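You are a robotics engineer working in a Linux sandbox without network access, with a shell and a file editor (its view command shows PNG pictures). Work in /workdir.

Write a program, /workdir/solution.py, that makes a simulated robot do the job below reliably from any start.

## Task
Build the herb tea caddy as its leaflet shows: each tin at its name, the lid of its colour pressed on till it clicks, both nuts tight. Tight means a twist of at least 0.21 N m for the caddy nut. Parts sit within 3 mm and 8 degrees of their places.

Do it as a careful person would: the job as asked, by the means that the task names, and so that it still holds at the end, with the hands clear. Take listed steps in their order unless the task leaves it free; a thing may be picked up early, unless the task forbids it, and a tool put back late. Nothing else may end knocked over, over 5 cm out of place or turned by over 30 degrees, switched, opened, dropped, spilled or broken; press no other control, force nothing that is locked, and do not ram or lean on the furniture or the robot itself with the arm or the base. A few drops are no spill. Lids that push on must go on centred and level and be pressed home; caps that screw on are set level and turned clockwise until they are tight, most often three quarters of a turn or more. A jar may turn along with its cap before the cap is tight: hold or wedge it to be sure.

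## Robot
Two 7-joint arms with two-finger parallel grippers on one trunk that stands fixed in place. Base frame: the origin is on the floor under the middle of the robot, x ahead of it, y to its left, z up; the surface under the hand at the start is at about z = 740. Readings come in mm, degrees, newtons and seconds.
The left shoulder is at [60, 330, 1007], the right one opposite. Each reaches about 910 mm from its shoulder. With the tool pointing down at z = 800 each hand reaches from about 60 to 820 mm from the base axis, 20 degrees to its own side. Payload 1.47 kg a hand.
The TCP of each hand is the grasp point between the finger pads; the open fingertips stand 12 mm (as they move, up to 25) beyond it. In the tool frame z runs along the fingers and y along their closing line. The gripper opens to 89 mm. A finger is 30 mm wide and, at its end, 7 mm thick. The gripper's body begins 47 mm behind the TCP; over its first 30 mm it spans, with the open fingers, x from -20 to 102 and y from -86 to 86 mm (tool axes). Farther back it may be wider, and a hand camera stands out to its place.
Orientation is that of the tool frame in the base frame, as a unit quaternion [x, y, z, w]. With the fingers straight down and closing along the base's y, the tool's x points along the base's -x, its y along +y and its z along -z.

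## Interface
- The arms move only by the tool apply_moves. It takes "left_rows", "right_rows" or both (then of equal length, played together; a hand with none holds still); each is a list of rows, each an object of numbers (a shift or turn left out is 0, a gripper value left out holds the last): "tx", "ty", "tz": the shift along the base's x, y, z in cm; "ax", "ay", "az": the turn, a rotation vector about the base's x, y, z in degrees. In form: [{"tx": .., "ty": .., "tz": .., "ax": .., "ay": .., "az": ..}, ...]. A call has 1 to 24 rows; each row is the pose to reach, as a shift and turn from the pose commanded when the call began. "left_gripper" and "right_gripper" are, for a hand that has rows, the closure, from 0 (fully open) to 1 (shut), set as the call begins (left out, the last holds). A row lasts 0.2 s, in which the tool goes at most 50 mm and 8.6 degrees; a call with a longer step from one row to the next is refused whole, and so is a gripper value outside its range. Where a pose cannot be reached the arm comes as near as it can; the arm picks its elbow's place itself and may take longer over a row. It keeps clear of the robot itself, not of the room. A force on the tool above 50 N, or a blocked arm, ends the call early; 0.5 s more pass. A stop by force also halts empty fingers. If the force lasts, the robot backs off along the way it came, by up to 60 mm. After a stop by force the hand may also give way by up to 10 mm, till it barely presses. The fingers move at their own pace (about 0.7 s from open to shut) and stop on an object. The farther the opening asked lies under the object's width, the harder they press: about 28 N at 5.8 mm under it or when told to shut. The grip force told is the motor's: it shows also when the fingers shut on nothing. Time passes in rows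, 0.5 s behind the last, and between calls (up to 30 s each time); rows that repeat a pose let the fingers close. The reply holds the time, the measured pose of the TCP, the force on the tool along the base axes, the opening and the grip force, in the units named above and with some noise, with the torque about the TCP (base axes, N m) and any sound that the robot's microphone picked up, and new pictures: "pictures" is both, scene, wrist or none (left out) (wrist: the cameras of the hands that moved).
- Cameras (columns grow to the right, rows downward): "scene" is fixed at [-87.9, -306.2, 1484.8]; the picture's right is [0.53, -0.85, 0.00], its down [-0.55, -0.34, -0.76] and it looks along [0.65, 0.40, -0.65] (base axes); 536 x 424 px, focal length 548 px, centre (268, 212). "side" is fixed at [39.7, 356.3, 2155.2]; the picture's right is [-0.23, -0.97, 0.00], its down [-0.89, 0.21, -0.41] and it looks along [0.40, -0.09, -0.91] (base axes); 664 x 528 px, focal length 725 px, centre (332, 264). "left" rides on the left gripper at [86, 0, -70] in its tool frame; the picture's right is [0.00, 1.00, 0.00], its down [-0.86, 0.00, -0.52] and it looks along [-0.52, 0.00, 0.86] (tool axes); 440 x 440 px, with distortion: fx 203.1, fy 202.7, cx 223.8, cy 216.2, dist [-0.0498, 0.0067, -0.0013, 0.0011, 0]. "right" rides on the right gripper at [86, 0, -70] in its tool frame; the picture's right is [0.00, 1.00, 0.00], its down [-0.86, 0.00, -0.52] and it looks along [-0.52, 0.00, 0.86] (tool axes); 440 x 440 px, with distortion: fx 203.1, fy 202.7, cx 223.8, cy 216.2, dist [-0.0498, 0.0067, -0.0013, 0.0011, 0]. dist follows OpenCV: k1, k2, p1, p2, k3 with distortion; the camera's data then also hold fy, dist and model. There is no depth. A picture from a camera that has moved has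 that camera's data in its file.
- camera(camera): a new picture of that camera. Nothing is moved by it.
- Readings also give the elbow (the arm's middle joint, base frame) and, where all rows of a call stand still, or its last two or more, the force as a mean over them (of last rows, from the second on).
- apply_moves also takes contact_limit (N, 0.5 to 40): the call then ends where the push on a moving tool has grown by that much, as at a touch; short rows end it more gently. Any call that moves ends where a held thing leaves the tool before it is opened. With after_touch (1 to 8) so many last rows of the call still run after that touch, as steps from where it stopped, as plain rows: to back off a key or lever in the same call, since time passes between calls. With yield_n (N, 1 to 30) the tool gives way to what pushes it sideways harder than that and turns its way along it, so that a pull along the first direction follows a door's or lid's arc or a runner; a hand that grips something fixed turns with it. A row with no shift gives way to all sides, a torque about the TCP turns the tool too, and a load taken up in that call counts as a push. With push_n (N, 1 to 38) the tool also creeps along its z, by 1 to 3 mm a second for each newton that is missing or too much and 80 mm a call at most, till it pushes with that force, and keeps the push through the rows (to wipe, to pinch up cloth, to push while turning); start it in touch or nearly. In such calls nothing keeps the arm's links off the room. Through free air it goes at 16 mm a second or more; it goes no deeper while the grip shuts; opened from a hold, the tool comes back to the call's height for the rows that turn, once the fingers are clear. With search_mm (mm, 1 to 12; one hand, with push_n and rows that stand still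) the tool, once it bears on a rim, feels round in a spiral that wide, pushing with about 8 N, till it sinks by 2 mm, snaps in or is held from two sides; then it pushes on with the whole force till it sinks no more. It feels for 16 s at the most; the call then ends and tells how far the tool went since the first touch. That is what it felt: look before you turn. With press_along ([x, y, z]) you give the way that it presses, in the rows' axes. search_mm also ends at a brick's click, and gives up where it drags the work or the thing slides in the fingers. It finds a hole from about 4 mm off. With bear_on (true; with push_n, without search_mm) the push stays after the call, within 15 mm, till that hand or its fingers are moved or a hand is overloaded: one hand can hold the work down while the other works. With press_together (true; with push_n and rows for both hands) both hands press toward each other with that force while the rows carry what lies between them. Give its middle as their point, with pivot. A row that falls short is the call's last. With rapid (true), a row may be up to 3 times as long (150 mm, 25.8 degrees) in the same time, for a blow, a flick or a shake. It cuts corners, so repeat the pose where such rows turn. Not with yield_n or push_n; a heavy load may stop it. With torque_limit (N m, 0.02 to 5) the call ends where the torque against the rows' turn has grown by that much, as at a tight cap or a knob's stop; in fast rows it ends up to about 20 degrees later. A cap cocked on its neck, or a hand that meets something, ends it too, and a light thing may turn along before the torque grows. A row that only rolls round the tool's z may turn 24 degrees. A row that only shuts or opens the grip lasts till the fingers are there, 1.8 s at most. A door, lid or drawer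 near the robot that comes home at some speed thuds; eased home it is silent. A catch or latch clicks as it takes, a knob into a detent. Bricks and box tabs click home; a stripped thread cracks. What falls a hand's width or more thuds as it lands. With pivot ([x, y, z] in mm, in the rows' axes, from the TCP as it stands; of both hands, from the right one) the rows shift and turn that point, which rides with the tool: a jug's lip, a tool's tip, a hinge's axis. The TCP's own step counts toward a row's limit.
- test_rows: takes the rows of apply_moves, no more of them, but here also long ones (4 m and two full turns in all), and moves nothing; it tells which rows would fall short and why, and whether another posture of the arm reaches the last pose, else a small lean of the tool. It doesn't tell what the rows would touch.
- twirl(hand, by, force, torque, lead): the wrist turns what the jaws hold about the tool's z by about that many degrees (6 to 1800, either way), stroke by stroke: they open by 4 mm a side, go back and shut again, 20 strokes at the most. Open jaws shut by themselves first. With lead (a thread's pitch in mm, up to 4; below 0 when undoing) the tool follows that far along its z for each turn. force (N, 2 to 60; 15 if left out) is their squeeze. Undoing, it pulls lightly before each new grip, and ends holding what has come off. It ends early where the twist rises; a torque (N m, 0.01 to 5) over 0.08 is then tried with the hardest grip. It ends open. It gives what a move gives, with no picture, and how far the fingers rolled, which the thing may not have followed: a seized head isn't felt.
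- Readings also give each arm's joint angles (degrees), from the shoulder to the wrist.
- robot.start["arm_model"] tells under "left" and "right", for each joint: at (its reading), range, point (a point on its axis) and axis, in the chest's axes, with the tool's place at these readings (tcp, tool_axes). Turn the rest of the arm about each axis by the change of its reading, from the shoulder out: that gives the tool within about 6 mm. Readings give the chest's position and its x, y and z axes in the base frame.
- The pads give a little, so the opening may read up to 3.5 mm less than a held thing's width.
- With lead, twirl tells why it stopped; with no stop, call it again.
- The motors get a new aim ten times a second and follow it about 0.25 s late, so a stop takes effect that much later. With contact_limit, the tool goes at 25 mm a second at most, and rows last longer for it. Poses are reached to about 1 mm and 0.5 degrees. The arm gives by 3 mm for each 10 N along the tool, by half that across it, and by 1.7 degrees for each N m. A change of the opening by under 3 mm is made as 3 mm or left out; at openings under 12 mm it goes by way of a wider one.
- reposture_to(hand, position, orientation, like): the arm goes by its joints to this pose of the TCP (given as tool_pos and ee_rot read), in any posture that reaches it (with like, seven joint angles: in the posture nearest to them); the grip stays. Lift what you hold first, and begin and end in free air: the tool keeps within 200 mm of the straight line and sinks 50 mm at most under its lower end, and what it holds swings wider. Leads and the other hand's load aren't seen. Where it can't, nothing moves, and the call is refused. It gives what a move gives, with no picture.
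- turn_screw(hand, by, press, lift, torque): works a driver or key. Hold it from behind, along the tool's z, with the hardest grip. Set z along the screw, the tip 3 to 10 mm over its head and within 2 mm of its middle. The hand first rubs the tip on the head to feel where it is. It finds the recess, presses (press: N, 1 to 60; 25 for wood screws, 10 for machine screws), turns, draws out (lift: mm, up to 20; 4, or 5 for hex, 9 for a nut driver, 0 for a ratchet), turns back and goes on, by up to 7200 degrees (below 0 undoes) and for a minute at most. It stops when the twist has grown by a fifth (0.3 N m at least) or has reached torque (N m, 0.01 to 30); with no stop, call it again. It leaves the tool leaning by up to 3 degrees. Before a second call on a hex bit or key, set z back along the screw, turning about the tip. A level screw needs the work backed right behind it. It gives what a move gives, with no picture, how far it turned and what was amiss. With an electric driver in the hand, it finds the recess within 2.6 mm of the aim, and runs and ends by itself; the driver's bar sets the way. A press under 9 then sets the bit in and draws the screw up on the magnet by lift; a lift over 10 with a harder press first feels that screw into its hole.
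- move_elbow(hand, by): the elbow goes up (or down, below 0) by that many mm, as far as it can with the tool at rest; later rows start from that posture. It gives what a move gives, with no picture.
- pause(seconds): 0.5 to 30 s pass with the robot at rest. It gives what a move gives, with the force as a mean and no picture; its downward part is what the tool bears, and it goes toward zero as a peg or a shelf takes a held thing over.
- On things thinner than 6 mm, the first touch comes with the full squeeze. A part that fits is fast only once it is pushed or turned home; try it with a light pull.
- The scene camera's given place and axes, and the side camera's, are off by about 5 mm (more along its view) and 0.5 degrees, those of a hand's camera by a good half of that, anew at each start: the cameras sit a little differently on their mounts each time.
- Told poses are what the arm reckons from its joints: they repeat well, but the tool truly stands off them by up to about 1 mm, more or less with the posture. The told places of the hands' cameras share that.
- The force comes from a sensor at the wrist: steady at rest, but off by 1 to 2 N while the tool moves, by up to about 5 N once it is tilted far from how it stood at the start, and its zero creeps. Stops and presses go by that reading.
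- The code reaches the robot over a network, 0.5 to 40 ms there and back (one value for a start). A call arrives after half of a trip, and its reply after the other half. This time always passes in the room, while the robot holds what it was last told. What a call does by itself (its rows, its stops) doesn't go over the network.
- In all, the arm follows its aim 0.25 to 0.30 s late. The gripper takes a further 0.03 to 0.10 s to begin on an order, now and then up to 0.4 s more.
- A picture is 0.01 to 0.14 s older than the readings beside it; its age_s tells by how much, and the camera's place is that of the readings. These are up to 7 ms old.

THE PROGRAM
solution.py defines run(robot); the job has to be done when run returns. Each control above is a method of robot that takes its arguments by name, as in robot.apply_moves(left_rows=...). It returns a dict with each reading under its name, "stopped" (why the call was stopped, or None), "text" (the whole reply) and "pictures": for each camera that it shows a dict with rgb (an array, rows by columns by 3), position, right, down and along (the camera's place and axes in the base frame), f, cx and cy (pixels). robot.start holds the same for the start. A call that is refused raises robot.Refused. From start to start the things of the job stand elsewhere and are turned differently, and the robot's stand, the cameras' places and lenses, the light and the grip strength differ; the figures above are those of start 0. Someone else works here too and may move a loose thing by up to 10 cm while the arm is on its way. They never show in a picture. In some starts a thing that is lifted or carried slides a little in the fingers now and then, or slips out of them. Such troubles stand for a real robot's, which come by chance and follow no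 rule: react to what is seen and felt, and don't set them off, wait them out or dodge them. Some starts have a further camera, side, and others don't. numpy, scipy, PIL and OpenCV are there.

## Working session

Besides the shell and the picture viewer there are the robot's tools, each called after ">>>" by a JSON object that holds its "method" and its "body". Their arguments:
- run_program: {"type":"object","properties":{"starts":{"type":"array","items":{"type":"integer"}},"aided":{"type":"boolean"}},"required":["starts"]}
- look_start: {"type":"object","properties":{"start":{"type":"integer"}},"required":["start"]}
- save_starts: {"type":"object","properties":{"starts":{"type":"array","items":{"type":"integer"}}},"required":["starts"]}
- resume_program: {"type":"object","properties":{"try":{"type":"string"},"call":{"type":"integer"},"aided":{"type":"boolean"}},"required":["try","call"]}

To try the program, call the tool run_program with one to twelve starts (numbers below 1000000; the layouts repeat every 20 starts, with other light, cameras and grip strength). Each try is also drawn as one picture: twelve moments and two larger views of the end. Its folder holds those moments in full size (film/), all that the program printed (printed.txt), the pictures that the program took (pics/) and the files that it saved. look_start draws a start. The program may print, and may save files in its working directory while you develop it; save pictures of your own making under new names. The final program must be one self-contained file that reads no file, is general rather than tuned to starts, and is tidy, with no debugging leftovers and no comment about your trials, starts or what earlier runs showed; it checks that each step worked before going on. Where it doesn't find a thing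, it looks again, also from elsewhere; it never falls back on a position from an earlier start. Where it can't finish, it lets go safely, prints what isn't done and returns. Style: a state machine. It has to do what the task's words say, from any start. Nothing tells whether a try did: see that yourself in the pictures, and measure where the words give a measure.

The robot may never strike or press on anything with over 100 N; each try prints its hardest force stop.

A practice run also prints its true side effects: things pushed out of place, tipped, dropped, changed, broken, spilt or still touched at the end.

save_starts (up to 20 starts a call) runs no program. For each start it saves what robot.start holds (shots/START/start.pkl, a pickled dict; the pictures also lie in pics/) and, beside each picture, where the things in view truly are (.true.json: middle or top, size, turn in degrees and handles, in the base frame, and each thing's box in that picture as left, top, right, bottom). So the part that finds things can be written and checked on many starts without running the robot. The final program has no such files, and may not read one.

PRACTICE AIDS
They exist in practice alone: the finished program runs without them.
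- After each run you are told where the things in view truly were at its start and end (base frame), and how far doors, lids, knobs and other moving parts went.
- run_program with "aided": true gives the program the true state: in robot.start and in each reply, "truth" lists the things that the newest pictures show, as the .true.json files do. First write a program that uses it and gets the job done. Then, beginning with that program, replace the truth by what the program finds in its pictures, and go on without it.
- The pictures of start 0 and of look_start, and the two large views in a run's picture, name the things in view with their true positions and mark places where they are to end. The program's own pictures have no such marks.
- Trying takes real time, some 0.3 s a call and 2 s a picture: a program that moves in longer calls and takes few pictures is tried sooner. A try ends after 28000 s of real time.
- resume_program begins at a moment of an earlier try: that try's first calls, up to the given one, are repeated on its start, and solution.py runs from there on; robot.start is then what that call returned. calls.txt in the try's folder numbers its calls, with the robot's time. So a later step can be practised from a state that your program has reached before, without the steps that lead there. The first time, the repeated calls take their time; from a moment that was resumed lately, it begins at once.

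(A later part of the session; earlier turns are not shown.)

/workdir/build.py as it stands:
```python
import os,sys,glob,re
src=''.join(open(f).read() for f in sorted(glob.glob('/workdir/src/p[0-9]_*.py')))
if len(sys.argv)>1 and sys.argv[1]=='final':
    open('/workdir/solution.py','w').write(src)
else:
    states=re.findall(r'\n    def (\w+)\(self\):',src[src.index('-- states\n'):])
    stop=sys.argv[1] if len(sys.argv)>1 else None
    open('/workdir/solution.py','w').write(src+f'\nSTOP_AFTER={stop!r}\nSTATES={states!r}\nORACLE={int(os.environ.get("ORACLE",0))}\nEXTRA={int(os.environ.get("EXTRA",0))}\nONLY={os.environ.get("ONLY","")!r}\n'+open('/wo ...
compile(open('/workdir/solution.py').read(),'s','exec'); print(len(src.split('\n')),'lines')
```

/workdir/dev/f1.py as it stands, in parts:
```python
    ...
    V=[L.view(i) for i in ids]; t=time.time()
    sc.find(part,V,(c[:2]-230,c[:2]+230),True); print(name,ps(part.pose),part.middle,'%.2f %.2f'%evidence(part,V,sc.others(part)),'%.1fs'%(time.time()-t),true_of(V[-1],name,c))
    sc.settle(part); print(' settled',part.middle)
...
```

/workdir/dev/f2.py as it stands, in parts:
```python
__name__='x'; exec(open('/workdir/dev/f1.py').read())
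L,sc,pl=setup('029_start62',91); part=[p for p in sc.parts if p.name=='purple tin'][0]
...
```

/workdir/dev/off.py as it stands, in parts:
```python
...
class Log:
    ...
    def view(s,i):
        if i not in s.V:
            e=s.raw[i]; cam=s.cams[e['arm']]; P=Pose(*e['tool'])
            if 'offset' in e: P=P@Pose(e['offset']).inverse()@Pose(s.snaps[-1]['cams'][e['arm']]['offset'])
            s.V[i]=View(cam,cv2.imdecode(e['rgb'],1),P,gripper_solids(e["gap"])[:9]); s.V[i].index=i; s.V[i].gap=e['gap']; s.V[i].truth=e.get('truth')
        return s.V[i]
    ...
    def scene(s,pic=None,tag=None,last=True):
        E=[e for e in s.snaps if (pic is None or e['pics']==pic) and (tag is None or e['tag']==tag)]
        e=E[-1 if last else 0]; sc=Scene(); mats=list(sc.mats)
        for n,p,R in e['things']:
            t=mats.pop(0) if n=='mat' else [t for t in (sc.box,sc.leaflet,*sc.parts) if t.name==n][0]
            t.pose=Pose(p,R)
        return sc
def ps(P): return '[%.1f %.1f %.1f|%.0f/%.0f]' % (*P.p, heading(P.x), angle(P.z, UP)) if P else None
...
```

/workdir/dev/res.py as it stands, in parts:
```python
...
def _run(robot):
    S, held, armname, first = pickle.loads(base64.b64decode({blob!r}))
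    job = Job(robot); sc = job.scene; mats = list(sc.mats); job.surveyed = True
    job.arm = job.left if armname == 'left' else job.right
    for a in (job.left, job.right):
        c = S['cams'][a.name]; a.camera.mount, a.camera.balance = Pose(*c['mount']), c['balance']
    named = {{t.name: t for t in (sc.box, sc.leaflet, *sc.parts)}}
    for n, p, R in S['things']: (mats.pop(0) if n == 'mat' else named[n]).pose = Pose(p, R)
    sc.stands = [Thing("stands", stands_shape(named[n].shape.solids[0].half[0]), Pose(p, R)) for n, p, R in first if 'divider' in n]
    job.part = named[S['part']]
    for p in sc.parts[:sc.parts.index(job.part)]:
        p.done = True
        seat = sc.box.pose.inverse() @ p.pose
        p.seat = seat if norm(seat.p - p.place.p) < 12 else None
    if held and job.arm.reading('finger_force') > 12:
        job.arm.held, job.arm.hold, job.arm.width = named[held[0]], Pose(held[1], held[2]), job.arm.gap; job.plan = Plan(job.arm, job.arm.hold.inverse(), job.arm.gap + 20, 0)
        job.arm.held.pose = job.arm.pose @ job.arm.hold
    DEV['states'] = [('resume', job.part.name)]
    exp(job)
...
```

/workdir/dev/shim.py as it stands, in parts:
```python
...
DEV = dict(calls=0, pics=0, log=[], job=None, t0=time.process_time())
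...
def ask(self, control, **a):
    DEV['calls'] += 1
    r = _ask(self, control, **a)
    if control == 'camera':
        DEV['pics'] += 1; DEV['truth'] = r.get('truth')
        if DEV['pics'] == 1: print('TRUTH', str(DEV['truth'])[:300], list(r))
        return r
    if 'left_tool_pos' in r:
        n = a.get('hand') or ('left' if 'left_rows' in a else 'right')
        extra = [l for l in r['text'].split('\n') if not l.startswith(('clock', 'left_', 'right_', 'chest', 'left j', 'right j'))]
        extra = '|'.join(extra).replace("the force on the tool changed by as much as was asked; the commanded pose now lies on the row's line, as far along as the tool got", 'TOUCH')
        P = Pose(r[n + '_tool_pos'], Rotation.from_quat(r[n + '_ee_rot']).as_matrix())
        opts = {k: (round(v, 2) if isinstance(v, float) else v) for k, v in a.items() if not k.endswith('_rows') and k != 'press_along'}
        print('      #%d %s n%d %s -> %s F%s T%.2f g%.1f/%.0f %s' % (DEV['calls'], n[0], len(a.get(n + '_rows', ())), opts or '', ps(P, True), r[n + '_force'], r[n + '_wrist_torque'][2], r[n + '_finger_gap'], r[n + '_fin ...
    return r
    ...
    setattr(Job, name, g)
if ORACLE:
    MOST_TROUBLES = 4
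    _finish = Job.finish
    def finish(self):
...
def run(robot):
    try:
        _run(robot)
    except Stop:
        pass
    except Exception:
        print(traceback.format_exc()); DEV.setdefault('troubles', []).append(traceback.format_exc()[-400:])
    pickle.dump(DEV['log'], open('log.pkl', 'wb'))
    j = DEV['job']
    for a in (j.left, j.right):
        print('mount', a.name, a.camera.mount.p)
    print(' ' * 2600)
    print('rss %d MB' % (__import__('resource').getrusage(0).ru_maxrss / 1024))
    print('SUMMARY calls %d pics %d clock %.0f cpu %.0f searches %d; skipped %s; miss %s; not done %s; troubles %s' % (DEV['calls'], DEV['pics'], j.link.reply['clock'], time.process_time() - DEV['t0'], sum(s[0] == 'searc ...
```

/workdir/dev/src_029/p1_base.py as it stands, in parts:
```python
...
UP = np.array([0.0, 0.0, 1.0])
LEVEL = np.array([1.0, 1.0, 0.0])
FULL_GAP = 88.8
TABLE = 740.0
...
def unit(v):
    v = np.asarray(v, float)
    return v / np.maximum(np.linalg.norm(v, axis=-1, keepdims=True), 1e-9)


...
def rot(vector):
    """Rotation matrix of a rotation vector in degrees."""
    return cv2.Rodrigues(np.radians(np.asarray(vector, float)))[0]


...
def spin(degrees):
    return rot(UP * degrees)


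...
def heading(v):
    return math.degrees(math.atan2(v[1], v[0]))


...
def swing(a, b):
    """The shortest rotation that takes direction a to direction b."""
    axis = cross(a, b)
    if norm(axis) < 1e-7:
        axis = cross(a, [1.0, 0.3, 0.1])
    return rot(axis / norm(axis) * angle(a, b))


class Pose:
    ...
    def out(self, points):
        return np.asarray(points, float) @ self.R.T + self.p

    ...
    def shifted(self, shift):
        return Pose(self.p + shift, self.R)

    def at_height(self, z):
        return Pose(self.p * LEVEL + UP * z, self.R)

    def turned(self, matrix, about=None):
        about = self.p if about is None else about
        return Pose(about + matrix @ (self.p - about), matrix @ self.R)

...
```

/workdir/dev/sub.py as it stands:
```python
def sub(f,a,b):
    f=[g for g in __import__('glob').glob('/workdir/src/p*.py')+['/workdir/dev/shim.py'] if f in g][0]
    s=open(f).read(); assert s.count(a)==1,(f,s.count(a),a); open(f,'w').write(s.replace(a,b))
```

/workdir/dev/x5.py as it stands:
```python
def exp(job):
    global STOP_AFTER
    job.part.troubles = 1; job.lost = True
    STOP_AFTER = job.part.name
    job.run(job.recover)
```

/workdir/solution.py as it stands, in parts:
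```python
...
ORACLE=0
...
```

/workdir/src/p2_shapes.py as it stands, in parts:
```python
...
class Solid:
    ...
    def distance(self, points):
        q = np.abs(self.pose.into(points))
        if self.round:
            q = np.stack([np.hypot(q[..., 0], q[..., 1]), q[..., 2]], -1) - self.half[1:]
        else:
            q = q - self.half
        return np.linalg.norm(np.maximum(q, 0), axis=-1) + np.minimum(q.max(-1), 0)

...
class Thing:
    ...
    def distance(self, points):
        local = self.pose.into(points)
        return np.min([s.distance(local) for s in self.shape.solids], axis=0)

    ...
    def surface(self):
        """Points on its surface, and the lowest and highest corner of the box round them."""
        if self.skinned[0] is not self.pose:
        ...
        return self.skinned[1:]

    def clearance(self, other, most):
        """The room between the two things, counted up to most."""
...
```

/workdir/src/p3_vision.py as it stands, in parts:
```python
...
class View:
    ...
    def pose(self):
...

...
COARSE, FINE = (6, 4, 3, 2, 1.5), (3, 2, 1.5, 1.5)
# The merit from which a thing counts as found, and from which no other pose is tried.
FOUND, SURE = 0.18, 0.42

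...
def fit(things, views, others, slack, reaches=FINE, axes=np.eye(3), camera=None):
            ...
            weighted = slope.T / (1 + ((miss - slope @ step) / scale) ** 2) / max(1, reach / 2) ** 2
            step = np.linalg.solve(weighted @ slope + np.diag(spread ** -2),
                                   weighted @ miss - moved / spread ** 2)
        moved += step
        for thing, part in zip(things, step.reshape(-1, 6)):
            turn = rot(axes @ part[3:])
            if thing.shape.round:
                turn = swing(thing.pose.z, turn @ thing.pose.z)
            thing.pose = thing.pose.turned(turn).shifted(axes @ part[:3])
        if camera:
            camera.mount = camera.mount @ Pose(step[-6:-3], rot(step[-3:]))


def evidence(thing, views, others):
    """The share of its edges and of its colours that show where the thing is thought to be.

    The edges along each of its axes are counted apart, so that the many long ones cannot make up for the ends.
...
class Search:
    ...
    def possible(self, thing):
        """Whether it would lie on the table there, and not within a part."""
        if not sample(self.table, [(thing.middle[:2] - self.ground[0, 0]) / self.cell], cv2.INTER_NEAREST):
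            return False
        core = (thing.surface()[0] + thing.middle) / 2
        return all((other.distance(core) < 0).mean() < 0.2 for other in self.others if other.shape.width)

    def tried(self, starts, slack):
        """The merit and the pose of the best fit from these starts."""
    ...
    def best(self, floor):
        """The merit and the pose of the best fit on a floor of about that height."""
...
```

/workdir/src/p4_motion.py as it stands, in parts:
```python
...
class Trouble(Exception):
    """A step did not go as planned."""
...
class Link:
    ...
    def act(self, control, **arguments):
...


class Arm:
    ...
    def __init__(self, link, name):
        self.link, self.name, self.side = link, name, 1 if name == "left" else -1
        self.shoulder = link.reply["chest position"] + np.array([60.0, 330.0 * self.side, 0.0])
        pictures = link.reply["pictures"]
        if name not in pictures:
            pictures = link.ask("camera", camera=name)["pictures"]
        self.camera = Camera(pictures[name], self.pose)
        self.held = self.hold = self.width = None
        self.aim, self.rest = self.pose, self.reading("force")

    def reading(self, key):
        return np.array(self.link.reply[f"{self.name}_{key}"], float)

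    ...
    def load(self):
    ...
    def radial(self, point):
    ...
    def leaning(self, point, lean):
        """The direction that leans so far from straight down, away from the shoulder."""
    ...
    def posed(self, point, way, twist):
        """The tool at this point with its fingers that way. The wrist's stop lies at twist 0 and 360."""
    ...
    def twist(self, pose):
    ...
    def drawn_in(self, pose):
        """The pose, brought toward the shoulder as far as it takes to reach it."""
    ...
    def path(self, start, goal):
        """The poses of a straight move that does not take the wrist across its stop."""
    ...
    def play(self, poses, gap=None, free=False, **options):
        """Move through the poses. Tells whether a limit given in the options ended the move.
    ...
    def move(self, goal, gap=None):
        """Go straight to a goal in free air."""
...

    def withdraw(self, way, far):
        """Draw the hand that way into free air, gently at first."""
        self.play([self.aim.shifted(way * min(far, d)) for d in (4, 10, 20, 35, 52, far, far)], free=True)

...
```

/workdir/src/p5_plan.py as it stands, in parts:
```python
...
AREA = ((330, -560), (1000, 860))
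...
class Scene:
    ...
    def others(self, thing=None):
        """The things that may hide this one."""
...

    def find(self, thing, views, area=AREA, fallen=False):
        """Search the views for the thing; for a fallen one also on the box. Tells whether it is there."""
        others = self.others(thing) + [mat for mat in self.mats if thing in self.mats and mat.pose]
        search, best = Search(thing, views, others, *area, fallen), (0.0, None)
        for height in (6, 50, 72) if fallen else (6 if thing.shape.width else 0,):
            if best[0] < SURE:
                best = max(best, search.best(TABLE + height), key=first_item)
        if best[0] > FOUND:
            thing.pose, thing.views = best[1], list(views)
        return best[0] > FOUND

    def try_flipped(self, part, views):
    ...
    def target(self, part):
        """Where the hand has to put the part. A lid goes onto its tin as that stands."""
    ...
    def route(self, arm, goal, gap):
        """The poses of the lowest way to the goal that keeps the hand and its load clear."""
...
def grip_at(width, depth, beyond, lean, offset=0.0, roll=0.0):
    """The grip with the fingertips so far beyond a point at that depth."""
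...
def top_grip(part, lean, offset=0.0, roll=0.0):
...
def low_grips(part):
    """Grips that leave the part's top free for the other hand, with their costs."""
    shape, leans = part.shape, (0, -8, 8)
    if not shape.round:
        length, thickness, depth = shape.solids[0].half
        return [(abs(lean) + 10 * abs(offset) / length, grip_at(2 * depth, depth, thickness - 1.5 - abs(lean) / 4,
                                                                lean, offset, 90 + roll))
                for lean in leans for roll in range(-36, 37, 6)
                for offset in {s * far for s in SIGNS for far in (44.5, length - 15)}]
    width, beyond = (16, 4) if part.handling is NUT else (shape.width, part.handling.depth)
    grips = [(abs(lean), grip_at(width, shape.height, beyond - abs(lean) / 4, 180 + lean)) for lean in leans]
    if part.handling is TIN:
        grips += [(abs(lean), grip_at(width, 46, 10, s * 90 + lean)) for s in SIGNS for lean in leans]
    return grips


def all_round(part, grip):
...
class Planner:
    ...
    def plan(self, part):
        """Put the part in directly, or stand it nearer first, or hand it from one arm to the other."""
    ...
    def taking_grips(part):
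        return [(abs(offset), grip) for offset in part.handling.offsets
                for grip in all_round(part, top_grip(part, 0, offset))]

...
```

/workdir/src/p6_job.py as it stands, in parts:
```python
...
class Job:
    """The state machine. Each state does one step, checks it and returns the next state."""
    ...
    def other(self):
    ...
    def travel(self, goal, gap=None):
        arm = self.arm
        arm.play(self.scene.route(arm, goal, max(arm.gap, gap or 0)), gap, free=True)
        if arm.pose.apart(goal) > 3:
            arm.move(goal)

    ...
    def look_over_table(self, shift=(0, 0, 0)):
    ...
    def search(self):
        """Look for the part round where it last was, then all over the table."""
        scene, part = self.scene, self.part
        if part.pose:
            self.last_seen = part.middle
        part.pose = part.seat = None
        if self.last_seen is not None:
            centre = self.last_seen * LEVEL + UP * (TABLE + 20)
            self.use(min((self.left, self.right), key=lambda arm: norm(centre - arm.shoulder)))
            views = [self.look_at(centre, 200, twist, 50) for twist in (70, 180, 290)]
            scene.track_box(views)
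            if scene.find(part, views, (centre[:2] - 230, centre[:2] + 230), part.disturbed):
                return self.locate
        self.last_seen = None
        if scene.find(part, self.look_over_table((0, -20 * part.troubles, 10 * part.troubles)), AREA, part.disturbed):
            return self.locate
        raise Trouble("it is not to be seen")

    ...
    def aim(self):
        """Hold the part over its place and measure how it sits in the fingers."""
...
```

```bash
cd /workdir && cat > /tmp/e.py <<'E'
exec(open('/workdir/dev/sub.py').read())
s=open('/workdir/src/p5_plan.py').read()
a=s.index('    if not shape.round:\n        length, thickness'); b=s.index('    width, beyond = (16, 4)')
s=s[:a]+'''    if not shape.round:
        length, thickness, depth = shape.solids[0].half
        slope = math.radians(part.tilt - 90)
        beyond = thickness * math.cos(slope) + depth * abs(math.sin(slope)) - 1.5
        return [(3 * abs(lean) + abs(abs(offset) - 50) / 3,
                 grip_at(2 * depth, depth, beyond - abs(lean) / 4, lean, offset, s * part.tilt))
                for lean in leans for s in SIGNS for offset in np.linspace(12 - length, length - 12, 15)]
'''+s[b:]
open('/workdir/src/p5_plan.py','w').write(s)
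sub('p5','''        return [(abs(offset), grip) for offset in part.handling.offsets
                for grip in all_round(part, top_grip(part, 0, offset))]''','''        return [(abs(offset), grip) for offset in ((0,) if part.shape.round else range(-48, 49, 12))
                for grip in all_round(part, top_grip(part, 0, offset))]''')
sub('p3','''    pose = thing.pose
    ways = [spin(heading(pose.y) + a)[:, 0] for a in range(0, 360, 90)]
    poses = [pose.shifted(way * 7) for way in ways]
    if thing.shape.round and thing.tilt < 45:
        foot = pose.out(-UP * thing.shape.height)
        poses += [pose.turned(swing(pose.z, UP), about) for about in (foot, pose.p)]
        poses += [pose.turned(rot(way * 10), foot) for way in ways]
''','''    pose, foot = thing.pose, thing.pose.out(-UP * thing.shape.height)
    ways = [spin(heading(pose.y) + a)[:, 0] for a in range(0, 360, 90)]
    poses = [pose.shifted(way * 7) for way in ways]
    if thing.shape.round and thing.tilt < 45:
        poses += [pose.turned(swing(pose.z, UP), about) for about in (foot, pose.p)]
        poses += [pose.turned(rot(way * 10), foot) for way in ways]
    if not thing.shape.round and thing.tilt > 45:
        poses += [pose.turned(rot(pose.x * s * 10), about) for s in SIGNS for about in (foot, pose.p)]
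''')
sub('p4','''        self.aim, self.rest = self.pose, self.reading("force")
''','''        self.aim, self.rest = self.pose, self.reading("force")
        self.home = {argument: self.reading(key).tolist() for argument, key in
                     (("position", "tool_pos"), ("orientation", "ee_rot"), ("like", "joint angles"))}
''')
sub('p4','''    def withdraw(self, way, far):''','''    def unwind(self):
        """If a joint of the upper or the lower arm is near its end, go back to the first posture."""
        if np.abs(self.reading("joint angles")[[0, 2, 4]]).max() > 168:
            self.play(self.path(self.aim, self.aim.at_height(max(self.aim.p[2], TABLE + 280))), free=True)
            self.link.act("reposture_to", hand=self.name, **self.home)
            self.aim = self.pose

    def withdraw(self, way, far):''')
sub('p6','''        arm = self.arm
        arm.play(self.scene.route(''','''        arm = self.arm
        if not self.scene.hands:
            arm.unwind()
        arm.play(self.scene.route(''')
sub('shim',"""        opts = {k:""","""        J = np.array(r[n + '_joint angles']); DEV['J'] = np.maximum(DEV.get('J', 0), np.abs(J))
        if np.abs(J[[0, 2, 4, 6]]).max() > 160 or control == 'reposture_to': extra += ' J%s' % J.round()
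        opts = {k:""")
sub('shim',"print('rss %d MB' % (","print('J', DEV.get('J'), 'rss %d MB' % (")
E
python /tmp/e.py; python - <<'E'
s=open('/workdir/dev/res.py').read()
s=s.replace("    for a in (job.left, job.right):\n","    for a, h in ((job.left, dict(position=[465.4, 246.1, 1021.9], orientation=[0,1.,0,0], like=[75.6, -23.5, -54.8, 120.1, -19.7, 74.9, -151.3])), (job.right, dict(position=[424.1, -183.5, 1057.3], orientation=[0,1.,0,0], like=[82.7, -28.3, -48.5, 118.5, -20.8, 81.7, -138.9]))):\n        a.home = h\n")
open('/workdir/dev/res.py','w').write(s)
import pickle
for k in range(20):
    st=pickle.load(open(f'/workdir/shots/{k}/start.pkl','rb')); print(k,st['left_tool_pos'],st['left_joint angles'],st['right_tool_pos'],st['right_joint angles']) if k%5==1 else 0
E
export OMP_NUM_THREADS=1 OPENBLAS_NUM_THREADS=1; python dev/f1.py | head -7;  python dev/res.py 029_start60 41 dev/x5.py
```

```text
1 [368.5, 132.4, 1088.4] [61.1, -23.7, -22.4, 118.2, -8.9, 84.0, -138.6] [435.2, -157.4, 1016.0] [83.2, -21.1, -50.9, 121.4, -17.1, 73.0, -140.8]
6 [437.5, 152.4, 1016.1] [39.8, -12.0, -13.3, 121.2, -3.0, 70.5, -152.2] [437.9, -229.8, 1099.1] [94.4, -39.5, -54.5, 110.2, -31.3, 94.6, -135.7]
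11 [420.6, 194.1, 1065.5] [38.4, -19.0, -14.9, 119.2, -4.9, 79.1, -154.7] [431.6, -166.9, 1050.8] [84.9, -24.9, -50.4, 117.4, -19.3, 79.6, -139.2]
16 [430.4, 169.2, 1068.6] [39.4, -15.1, -13.8, 115.5, -3.6, 79.2, -153.3] [430.3, -171.0, 1050.2] [84.4, -25.7, -50.1, 117.9, -19.8, 79.8, -139.0]
long divider [507.3 521.8 753.3|-88/103] [525.1 522.4 757.4] 0.82 0.82 3.7s {'name': 'long divider', 'centre': [525.0, 522.0, 761.0], 'size': [179.0, 8.0, 37.0], 'yaw': -88.0, 'tilt': 115, 'foot_top_z': [748.0, 773.0]}
 settled [525.1 522.4 757.5]
plan left [525.8 500.4 775.3|92/180] grip [22.1 17.2 -22.2|180/77] w 36.5 gap 56.5 cost 58 spot None 0.1s
 give [582.1  28.1 919.6] z [ 0.  -7.8 -6.2] x [-10.   0.   0.] tw 30 0.2s
plan right [548.0 -5.3 924.2|-0/128] grip [-12.0 0.0 6.8|-0/180] w 8.0 gap 28.0 cost 16 spot None 0.0s
 take z [ 0.   7.8 -6.2] x [10. -0. -0.] tw 146
 spot 1.3825590339894627 [553.4 87.7 776.5|0/0] 0.0s
2013 lines
```

>>> {"method": "resume_program", "body": {"try": "029_start60", "call": 41, "aided": true}}

```text
start 60: the program ran to its end; ended at 402 s after 104 calls; force stops 0; side effects: none; picture: runs/031_start60/film.png
truly, at the start (base frame, mm): herb caddy box middle [554.0, 237.0, 774.0], turned 18.0 degrees; long divider middle [547.0, 523.0, 767.0], turned -89.0 degrees; cross divider middle [626.0, 596.0, 767.0], turned -89.0 degrees; cross divider middle [628.0, 452.0, 767.0], turned -89.0 degrees; chamomile tin middle [705.0, -182.0, 779.0], turned -90.0 degrees; mint tin middle [769.0, -91.0, 774.0], turned 3.0 degrees; horchata tin middle [695.0, -31.0, 779.0], turned 87.0 degrees; aniseed tin middle [620.0, -254.0, 770.0], turned -97.0 degrees; guayusa tin middle [623.0, -100.0, 779.0], turned -90.0 degrees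; verbena tin middle [608.0, 13.0, 779.0], turned 14.0 degrees; caddy handle middle [751.0, 571.0, 786.0], turned -114.0 degrees; yellow tin lid middle [471.0, -243.0, 753.0], turned -107.0 degrees; green tin lid middle [465.0, -100.0, 756.0], turned -90.0 degrees; pink tin lid middle [465.0, -18.0, 756.0], turned -90.0 degrees; blue tin lid middle [543.0, -182.0, 756.0], turned -90.0 degrees; purple tin lid middle [543.0, -100.0, 756.0], turned -90.0 degrees
truly, at the end (base frame, mm): herb caddy box middle [554.0, 237.0, 774.0], turned 18.0 degrees; long divider middle [554.0, 238.0, 770.0], turned -162.0 degrees; cross divider middle [622.0, 595.0, 767.0], turned -90.0 degrees; cross divider middle [622.0, 451.0, 767.0], turned -90.0 degrees; chamomile tin middle [705.0, -182.0, 779.0], turned -90.0 degrees; mint tin middle [769.0, -91.0, 774.0], turned 3.0 degrees; horchata tin middle [695.0, -31.0, 779.0], turned 87.0 degrees; aniseed tin middle [620.0, -254.0, 770.0], turned -97.0 degrees; guayusa tin middle [623.0, -100.0, 779.0], turned -90.0 degrees; verbena tin middle [608.0, 13.0, 779.0], turned 14.0 degrees; caddy handle middle [748.0, 570.0, 786.0], turned -115.0 degrees; yellow tin lid middle [471.0, -243.0, 753.0], turned -107.0 degrees; green tin lid middle [465.0, -100.0, 756.0], turned -90.0 degrees; pink tin lid middle [465.0, -18.0, 756.0], turned -90.0 degrees; blue tin lid middle [543.0, -182.0, 756.0], turned -90.0 degrees; purple tin lid middle [543.0, -100.0, 756.0], turned -90.0 degrees
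                                                                                                                                                                                                                                                                                                                                                                                                                                                                                                                                                                                                                                                                                                                                                                                                                                                                                                                                                                                                                                                                                                                                                                                                                                                                                                                                                                                                                                                                                                                                                                                                                                                                                                                                                                                                                                                                                                                                                           
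J [ 22.8  45.3  54.7 131.8  30.   82.5 114.6] rss 202 MB
SUMMARY calls 104 pics 39 clock 402 cpu 115 searches 8; skipped None; miss None; not done ['long divider', 'first cross divider', 'second cross divider']; troubles ['long divider/locate: there is no way to take it', 'long divider/locate: it does not show clearly', 'long divider/pick: the fingers shut to 8 mm', 'long divider/locate: there is no way to take it', 'long divider/locate: there is no way to take it', 'long divider/pick: the fingers shut to 8 mm', 'long divider/locate: there is no way to take it', 'long divider/pick: the fingers shut to 8 mm']
```

```bash
cd /workdir && W=165 ./lg 031_start60 'RECOVER' 400 | sed 's/the commanded pose.*//' | grep -v '^long divider:\|refit box\|true box\|n1[0-9] {gr0.0}\|^RECOVER\|^CARRY' | head -120
```

```text
#3 l n2 {gr0.82} -> [554.2 237.4 855.3|18.4/0.1] F[0.1, 0.3, 0.2] T0.00 g15.9/0 
#4 l n2  -> [553.7 237.8 864.8|18.3/0.1] F[-0.1, 0.5, -0.1] T-0.01 g15.9/0 
SEARCH: long divider  (t 103)
find long divider e0.46 c0.43 [617.6 570.2 754.5|-89.4/50.0] 11s
LOCATE: long divider  (t 115)
!!TROUBLE there is no way to take it
#11 l n2  -> [517.6 521.7 960.3|127.0/0.2] F[-0.1, 0.7, 0.3] T0.00 g88.8/0 
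SEARCH: long divider  (t 129)
#12 l n22 {gr0.0} -> [600.0 521.1 959.9|-25.1/0.2] F[-0.4, 0.9, 0.1] T0.00 g88.8/0 
find long divider e0.46 c0.49 [629.7 486.8 788.2|90.9/67.3] 12s
LOCATE: long divider  (t 144)
plan long divider left tool [613.8 431.1 795.7|90.9/0.4] tw261 slack156 pitch67 gap56 spot None 0.5s
#19 l n22 {gr0.0} -> [612.9 486.7 900.8|-13.6/0.4] F[-0.1, 0.2, 0.0] T0.00 g88.8/0 
#21 l n16 {gr0.36} -> [613.6 430.9 865.6|91.0/0.3] F[-0.3, 0.6, 0.2] T0.00 g56.8/0 
refit long divider v10(5) ok e0.45 c0.46 d[ 0.2 -1.6  0.3] r[-0.5  6.   0.1] -> [629.9 485.1 788.4|91.0/73.3]
true long divider d[ 58.5 246.9  13.2] tilt73(0) yaw73.0 MISS
refit long divider v10(1) ok e0.46 c0.40 d[ 0.2 -8.7  0. ] r[-0.   0.   0.1] -> [630.1 476.4 788.4|91.1/73.3]
true long divider d[ 58.6 238.1  13.2] tilt73(0) yaw73.1 MISS
flip? long divider as is e0.46 c0.40 flipped e0.42 c0.19 
plan long divider left tool [613.7 420.7 799.8|91.1/0.0] tw262 slack157 pitch73 gap56 spot None 0.5s
#23 l n2 {gr0.36} -> [613.2 421.1 869.9|90.8/0.4] F[-0.3, 0.5, 0.2] T0.00 g56.8/0 
refit long divider v11(1) ok e0.41 c0.44 d[0.2 8.7 0. ] r[-0.   0.  -0.1] -> [630.3 485.1 788.4|91.0/73.3]
true long divider d[ 58.8 246.8  13.2] tilt73(0) yaw73.0 MISS
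flip? long divider as is e0.41 c0.44 flipped e0.41 c0.19 
plan long divider left tool [613.7 429.5 799.8|91.0/0.0] tw261 slack156 pitch73 gap56 spot None 0.4s
#25 l n2 {gr0.36} -> [613.9 429.5 870.2|90.8/0.4] F[0.0, 0.3, 0.4] T0.00 g56.8/0 
refit long divider v12(1) ok e0.45 c0.41 d[ 0.1 -8.6  0. ] r[0. 0. 0.] -> [630.4 476.5 788.4|91.0/73.3]
true long divider d[ 58.9 238.2  13.2] tilt73(0) yaw73.0 MISS
flip? long divider as is e0.45 c0.41 flipped e0.43 c0.23 
!!TROUBLE it does not show clearly
#27 l n2  -> [613.9 429.4 870.2|90.8/0.4] F[0.1, 0.1, 0.4] T0.00 g56.8/0 
SEARCH: long divider  (t 170)
#28 l n22 {gr0.0} -> [609.8 427.6 943.3|-60.7/0.3] F[-0.2, 0.4, 0.2] T0.01 g88.8/0 
#29 l n6 {gr0.0} -> [608.0 426.3 959.9|-95.2/0.5] F[0.3, 0.6, 0.2] T0.00 g88.8/0 
find long divider e0.53 c0.52 [632.3 510.3 781.3|90.8/64.5] 13s
LOCATE: long divider  (t 185)
plan long divider left tool [616.7 454.7 787.6|90.8/0.0] tw258 slack149 pitch64 gap56 spot None 0.1s
#35 l n21 {gr0.0} -> [615.6 509.9 893.5|-13.8/0.3] F[0.0, 0.6, 0.0] T0.00 g88.8/0 
#37 l n16 {gr0.36} -> [616.5 454.9 858.0|91.0/0.3] F[-0.2, 0.6, 0.2] T0.00 g56.8/0 
refit long divider v17(5) ok e0.45 c0.41 d[ 0.1 -0.1 -0. ] r[ 0.  -0.1  0. ] -> [632.4 510.2 781.3|90.8/64.3]
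true long divider d[ 62.  272.    3.4] tilt64(0) yaw72.8 MISS
refit long divider v17(1) ok e0.40 c0.43 d[-0. -0.  0.] r[ 0.   0.  -0.1] -> [632.4 510.2 781.3|90.7/64.3]
true long divider d[ 62.  272.    3.4] tilt64(0) yaw72.7 MISS
flip? long divider as is e0.40 c0.56 flipped e0.25 c0.27 
PICK: long divider  (t 207)
#39 l n4  -> [616.6 454.1 827.1|91.0/0.3] F[-0.1, 0.4, 0.4] T0.01 g56.8/0 
#40 l n11 {cl4} -> [616.8 454.1 787.4|90.6/0.2] F[0.1, 0.4, 0.0] T0.01 g56.8/0 
refit long divider v18(6) ok e0.29 c0.39 d[ 0. -0. -0.] r[0.1 0.1 0.1] -> [632.5 510.1 781.3|90.8/64.5]
true long divider d[ 62.  271.9   3.4] tilt64(0) yaw72.8 MISS
refit long divider v18(1) ok e0.30 c0.39 d[ 0.1 -0.3 -0. ] r[ 0.  -0.  -0.1] -> [632.6 509.9 781.3|90.7/64.5]
true long divider d[ 62.1 271.7   3.4] tilt64(0) yaw72.7 MISS
#42 l n2 {gr1.0} -> [620.8 453.4 790.2|90.4/0.7] F[4.7, -0.4, 1.5] T-0.10 g8.0/28 
!!TROUBLE the fingers shut to 8 mm
#43 l n2 {gr0.82} -> [620.9 453.5 790.1|90.3/0.9] F[-0.3, 0.5, 0.1] T0.00 g16.4/0 
#44 l n3  -> [615.3 454.7 863.2|90.8/0.5] F[-0.1, 0.8, 0.1] T0.00 g16.4/0 
SEARCH: long divider  (t 216)
#45 l n22 {gr0.0} -> [614.5 458.7 942.4|-58.6/0.5] F[-0.4, 0.6, 0.6] T0.00 g88.8/0 
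#46 l n6 {gr0.0} -> [614.5 459.8 959.9|-92.1/0.1] F[-0.2, 0.2, 0.1] T0.00 g88.8/0 
find long divider e0.51 c0.70 [614.6 546.4 778.7|89.3/14.8] 15s
LOCATE: long divider  (t 231)
!!TROUBLE there is no way to take it
#52 l n2  -> [585.6 548.6 959.4|127.7/0.3] F[0.1, 0.8, 0.2] T0.01 g88.8/0 
SEARCH: long divider  (t 251)
#53 l n22 {gr0.0} -> [610.7 511.4 960.0|-26.0/0.3] F[0.0, 0.9, 0.1] T0.01 g88.8/0 
find long divider e0.62 c0.58 [621.0 566.2 753.7|-89.8/16.5] 15s
LOCATE: long divider  (t 266)
!!TROUBLE there is no way to take it
#60 l n2  -> [586.4 583.2 960.2|131.0/0.3] F[0.2, 0.5, 0.2] T0.01 g88.8/0 
SEARCH: long divider  (t 289)
#61 l n22 {gr0.0} -> [615.5 536.7 959.8|-19.0/0.2] F[0.1, 0.5, 0.4] T0.01 g88.8/0 
find long divider e0.65 c0.76 [621.7 485.0 784.5|90.2/3.1] 2s
LOCATE: long divider  (t 304)
plan long divider left tool [620.6 529.3 773.7|90.2/0.2] tw251 slack125 pitch3 gap56 spot None 3.2s
#68 l n10 {gr0.36} -> [620.2 528.9 843.8|90.2/0.4] F[0.1, 0.6, 0.6] T0.01 g56.8/0 
refit long divider v28(4) ok e0.69 c0.86 d[ 0.1 -2.4  0.1] r[-0.1 -2.2 -0.1] -> [621.8 482.6 784.6|90.1/0.9]
true long divider d[ 67.5 244.6  -3.7] tilt1(0) yaw72.1 MISS
refit long divider v28(1) ok e0.77 c0.84 d[0. 0. 0.] r[-0.   0.  -0.1] -> [621.8 482.6 785.7|90.0/0.9]
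true long divider d[ 67.5 244.7  -2.5] tilt1(0) yaw72.0 MISS
PICK: long divider  (t 312)
#70 l n4  -> [619.2 527.1 814.4|90.2/2.1] F[0.1, 0.6, 0.3] T0.00 g56.8/0 
#71 l n10 {cl4} -> [620.9 527.1 774.1|90.2/2.0] F[0.2, 0.8, 0.5] T0.00 g56.8/0 
refit long divider v29(5) ok e0.68 c0.80 d[-0.1 -2.  -1.2] r[0.  0.1 0.1] -> [621.7 480.7 784.5|90.1/1.1]
true long divider d[ 67.4 242.7  -3.7] tilt1(0) yaw72.1 MISS
refit long divider v29(1) ok e0.71 c0.77 d[-0.1 -3.3 -0. ] r[-0. -0. -0.] -> [621.6 477.4 785.8|90.1/1.1]
true long divider d[ 67.3 239.4  -2.5] tilt1(0) yaw72.1 MISS
#73 l n3 {cl4} -> [621.3 521.0 775.4|90.2/2.1] F[-0.2, 0.3, 0.2] T0.00 g56.8/0 
#74 l n2 {gr1.0} -> [621.2 521.2 774.7|90.2/2.1] F[0.0, 0.6, 1.3] T0.01 g8.0/27 
!!TROUBLE the fingers shut to 8 mm
#75 l n2 {gr0.82} -> [621.2 521.2 774.7|90.2/2.1] F[-0.3, 0.5, 0.7] T0.00 g15.9/0 
#76 l n4  -> [617.8 521.2 865.5|90.2/2.1] F[0.1, 0.6, 0.4] T0.00 g15.9/0 
SEARCH: long divider  (t 321)
#77 l n22 {gr0.0} -> [617.0 444.8 942.3|-61.2/0.4] F[0.0, 0.6, 0.4] T0.01 g88.8/0 
#78 l n6 {gr0.0} -> [616.4 427.6 960.5|-95.5/0.2] F[0.1, 0.6, 0.1] T0.00 g88.8/0 
find long divider e0.62 c0.73 [615.6 543.3 774.7|90.0/14.5] 2s
LOCATE: long divider  (t 336)
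!!TROUBLE there is no way to take it
#84 l n2  -> [593.1 518.5 959.6|124.7/0.2] F[0.4, 0.7, 0.4] T0.01 g88.8/0 
SEARCH: long divider  (t 344)
#85 l n22 {gr0.0} -> [612.4 501.0 960.0|-27.2/0.2] F[0.2, 0.7, 0.3] T0.00 g88.8/0 
find long divider e0.54 c0.65 [621.7 564.7 784.0|90.2/9.9] 13s
LOCATE: long divider  (t 360)
plan long divider left tool [618.7 520.3 773.2|-89.8/0.2] tw71 slack129 pitch10 gap56 spot None 3.2s
#92 l n20 {gr0.0} -> [619.0 564.7 886.1|4.2/0.0] F[0.1, 0.7, 0.7] T0.00 g88.8/0 
#94 l n17 {gr0.36} -> [618.8 520.8 843.0|-89.7/0.3] F[0.3, 0.9, 0.3] T0.00 g56.8/0 
refit long divider v37(5) ok e0.69 c0.79 d[0.3 0.2 0.8] r[ 0.2 -9.6  0.1] -> [622.0 564.8 784.8|90.2/0.3]
true long divider d[ 67.9 326.8  -3.5] tilt0(0) yaw72.2 MISS
refit long divider v37(1) ok e0.68 c0.78 d[ 0.1  4.1 -0. ] r[-0.  0. -0.] -> [622.0 568.9 785.6|90.2/0.3]
true long divider d[ 68.  330.9  -2.6] tilt0(0) yaw72.2 MISS
plan long divider left tool [622.1 524.6 774.8|-89.8/0.1] tw71 slack125 pitch0 gap56 spot None 1.4s
#96 l n6 {gr0.36} -> [622.0 524.4 844.9|-89.7/0.3] F[0.0, 0.8, 0.5] T0.00 g56.8/0 
refit long divider v38(1) ok e0.67 c0.73 d[ 0.3  0.  -0. ] r[-0.   0.  -0.1] -> [622.3 569.0 785.6|90.1/0.3]
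true long divider d[ 68.2 330.9  -2.6] tilt0(0) yaw72.1 MISS
PICK: long divider  (t 388)
#98 l n4  -> [622.5 524.6 815.1|-89.7/0.2] F[0.1, 0.8, 0.1] T0.01 g56.8/0 
#99 l n11 {cl4} -> [622.1 524.6 775.0|-89.7/0.3] F[0.1, 0.9, 0.2] T0.00 g56.8/0 
refit long divider v39(1) ok e0.60 c0.86 d[-0.2  0.1  0. ] r[-0.   0.   0.1] -> [622.1 569.0 785.6|90.2/0.3]
true long divider d[ 68.1 331.   -2.6] tilt0(0) yaw72.2 MISS
#101 l n2 {gr1.0} -> [622.0 524.5 774.8|-90.1/0.4] F[-0.1, 0.7, 0.4] T0.00 g8.0/28 
!!TROUBLE the fingers shut to 8 mm
GIVE_UP: long divider  (t 394)
```

```bash
cd /workdir && cat > /tmp/e.py <<'E'
exec(open('/workdir/dev/sub.py').read())
sub('p3','''        core = (thing.surface()[0] + thing.middle) / 2
        return all((other.distance(core) < 0).mean() < 0.2 for other in self.others if other.shape.width)
''','''        skin = thing.surface()[0]
        probe, most = ((skin + thing.middle) / 2, 0.2) if thing.shape.round else (skin, 0.02)
        return all((other.distance(probe) < -0.5).mean() < most for other in self.others if other.shape.width)
''')
sub('shim',"if ORACLE:\n    MOST_TROUBLES = 4\n","""if DROP:
    _carry = Job.carry
    def carry(self):
        part, arm = self.part, self.arm
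        rng = DEV.setdefault('rng', np.random.default_rng(int(abs(self.left.home['position'][0]) * 10 + self.scene.box.pose.p[0] * 1000)))
        if hasattr(part, 'dropped') or not any(w in part.name for w in DROP.split(',')): return _carry(self)
        part.dropped = True
        goal = self.plan.spot or self.scene.target(part)
        p = arm.aim.p + (goal.p - arm.aim.p) * LEVEL * rng.uniform(0, 0.5) + UP * 28
        p[0] = max(p[0], 540)
        way = arm.leaning(p, 0) + spin(rng.uniform(0, 360))[:, 0] * math.tan(math.radians(rng.uniform(15, 50))) + 0.2 * arm.radial(p)
        try: arm.move(arm.drawn_in(arm.posed(p, unit(way), arm.twist(arm.aim))))
        except Trouble: pass
        print('   DROPPING', part.name, ps(part.pose)); DEV.setdefault('troubles', []).append('DROP')
        arm.held = None; arm.grip(FULL_GAP); arm.held = part
        raise Trouble('dropped')
    Job.carry = carry
if ORACLE or DROP:
    MOST_TROUBLES = 5
""")
E
python /tmp/e.py; sed -i 's/\\nONLY=/\\nDROP={os.environ.get("DROP","")!r}\\nONLY=/' build.py
export OMP_NUM_THREADS=1 OPENBLAS_NUM_THREADS=1; cat > dev/f3.py <<'E'
__name__='x'; exec(open('/workdir/dev/f1.py').read())
L=Log('031_start60')
S=[e for e in L.snaps if e['tag']=='search']
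first=Log('029_start60').scene(tag='survey')
for e in S:
    sc=L.scene(pic=e['pics'],tag='search'); part=sc.parts[0]; c=part.middle; part.pose=None
    V=[L.view(i) for i in range(e['pics']-2,e['pics']+1)]; t=time.time()
    ok=sc.find(part,V,(c[:2]-230,c[:2]+230),True); print(e['pics'],ps(part.pose),ok and '%.2f %.2f'%evidence(part,V,sc.others(part)),'%.1fs'%(time.time()-t),[ps(p.pose) for p in sc.parts[1:3]])
E
python dev/f3.py
```

```text
5 [674.8 721.0 826.2|179/112] 0.56 0.24 9.7s ['[625.7 595.7 785.0|91/0]', '[627.8 452.0 785.0|91/0]']
8 [627.5 477.6 784.2|91/1] 0.62 0.73 2.3s ['[625.7 595.7 785.0|91/0]', '[627.8 452.0 785.0|91/0]']
15 [729.3 749.2 809.1|-177/118] 0.71 0.37 10.3s ['[625.7 595.7 785.0|91/0]', '[627.8 452.0 785.0|91/0]']
21 [621.0 472.4 742.5|90/58] 0.50 0.44 13.0s ['[625.7 595.7 785.0|91/0]', '[627.8 452.0 785.0|91/0]']
24 [620.0 471.4 747.1|90/53] 0.47 0.45 13.3s ['[625.7 595.7 785.0|91/0]', '[627.8 452.0 785.0|91/0]']
27 [420.1 242.5 792.8|45/91] 0.53 0.41 17.0s ['[625.7 595.7 785.0|91/0]', '[627.8 452.0 785.0|91/0]']
32 [738.4 755.4 807.6|-1/118] 0.77 0.34 14.2s ['[625.7 595.7 785.0|91/0]', '[627.8 452.0 785.0|91/0]']
35 [620.3 473.2 744.3|90/56] 0.46 0.43 14.6s ['[625.7 595.7 785.0|91/0]', '[627.8 452.0 785.0|91/0]']
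```

```bash
cd /workdir && cat > /tmp/e.py <<'E'
exec(open('/workdir/dev/sub.py').read())
sub('p3','''        skin = thing.surface()[0]
        probe, most = ((skin + thing.middle) / 2, 0.2) if thing.shape.round else (skin, 0.02)
        return all((other.distance(probe) < -0.5).mean() < most for other in self.others if other.shape.width)
''','''        borne = thing.bottom < TABLE + 28 or any(thing.clearance(other, 9.0) < 8 for other in self.others)
        if self.shape.width and not (borne and thing.bottom > TABLE - 12):
            return False
        share, most = (0.5, 0.2) if self.shape.round else (0.75, 0.02)
        core = thing.middle + share * (thing.surface()[0] - thing.middle)
        return all((other.distance(core) < 0).mean() < most for other in self.others if other.shape.width)
''')
sub('p3','''"""Whether it would lie on the table there, and not within a part."""''','''"""Whether it would lie on the table there, neither in the air nor within a part."""''')
sub('p5','''    def find(self, thing, views, area=AREA, fallen=False):''','''    def find(self, thing, views, area=AREA, fallen=False, least=FOUND):''')
sub('p5','''        if best[0] > FOUND:
            thing.pose, thing.views = best[1], list(views)
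        return best[0] > FOUND
''','''        if best[0] > least:
            thing.pose, thing.views = best[1], list(views)
        return best[0] > least
''')
sub('p6','''        part.pose = part.seat = None
        if self.last_seen is not None:''','''        part.pose, part.seat, views = None, None, []
        if self.last_seen is not None:''')
sub('p6','centre[:2] + 230), part.disturbed):','centre[:2] + 230), part.disturbed, LIKELY):')
sub('p6','''        if scene.find(part, self.look_over_table((0, -20 * part.troubles, 10 * part.troubles)), AREA, part.disturbed):
''','''        views += self.look_over_table((0, -20 * part.troubles, 10 * part.troubles))
        if scene.find(part, views, AREA, part.disturbed):
''')
sub('p3','''# The merit from which a thing counts as found, and from which no other pose is tried.
FOUND, SURE = 0.18, 0.42''','''# The merits from which a thing counts as found, no other views are taken and no other pose is tried.
FOUND, LIKELY, SURE = 0.18, 0.3, 0.42''')
E
python /tmp/e.py; export OMP_NUM_THREADS=1 OPENBLAS_NUM_THREADS=1; python dev/f3.py; python dev/f1.py | grep -v '^ \|^plan' | cut -c1-100; DROP=divider,tin,lid,handle,nut python build.py
```

```text
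5 None False 7.5s ['[625.7 595.7 785.0|91/0]', '[627.8 452.0 785.0|91/0]']
8 [631.8 495.2 794.6|91/90] 0.46 0.45 14.1s ['[625.7 595.7 785.0|91/0]', '[627.8 452.0 785.0|91/0]']
15 [625.3 507.0 790.6|91/115] 0.46 0.43 10.6s ['[625.7 595.7 785.0|91/0]', '[627.8 452.0 785.0|91/0]']
21 None False 12.1s ['[625.7 595.7 785.0|91/0]', '[627.8 452.0 785.0|91/0]']
24 [617.6 472.4 744.2|90/91] 0.52 0.35 11.9s ['[625.7 595.7 785.0|91/0]', '[627.8 452.0 785.0|91/0]']
27 None False 13.4s ['[625.7 595.7 785.0|91/0]', '[627.8 452.0 785.0|91/0]']
32 [613.7 478.4 784.2|90/3] 0.58 0.60 13.5s ['[625.7 595.7 785.0|91/0]', '[627.8 452.0 785.0|91/0]']
35 [614.8 428.3 786.1|92/7] 0.41 0.45 13.5s ['[625.7 595.7 785.0|91/0]', '[627.8 452.0 785.0|91/0]']
long divider [507.3 521.8 753.3|-88/103] [525.1 522.4 757.4] 0.82 0.82 3.9s {'name': 'long divider',
purple tin [407.6 -59.4 757.0|-157/89] [435.7 -48.9 756.5] 0.80 0.60 3.1s {'name': 'guayusa tin', 'c
pink tin [462.4 -4.9 793.2|-0/1] [463.   -4.9 763.2] 0.78 0.94 1.3s {'name': 'horchata tin', 'centre
2018 lines
```

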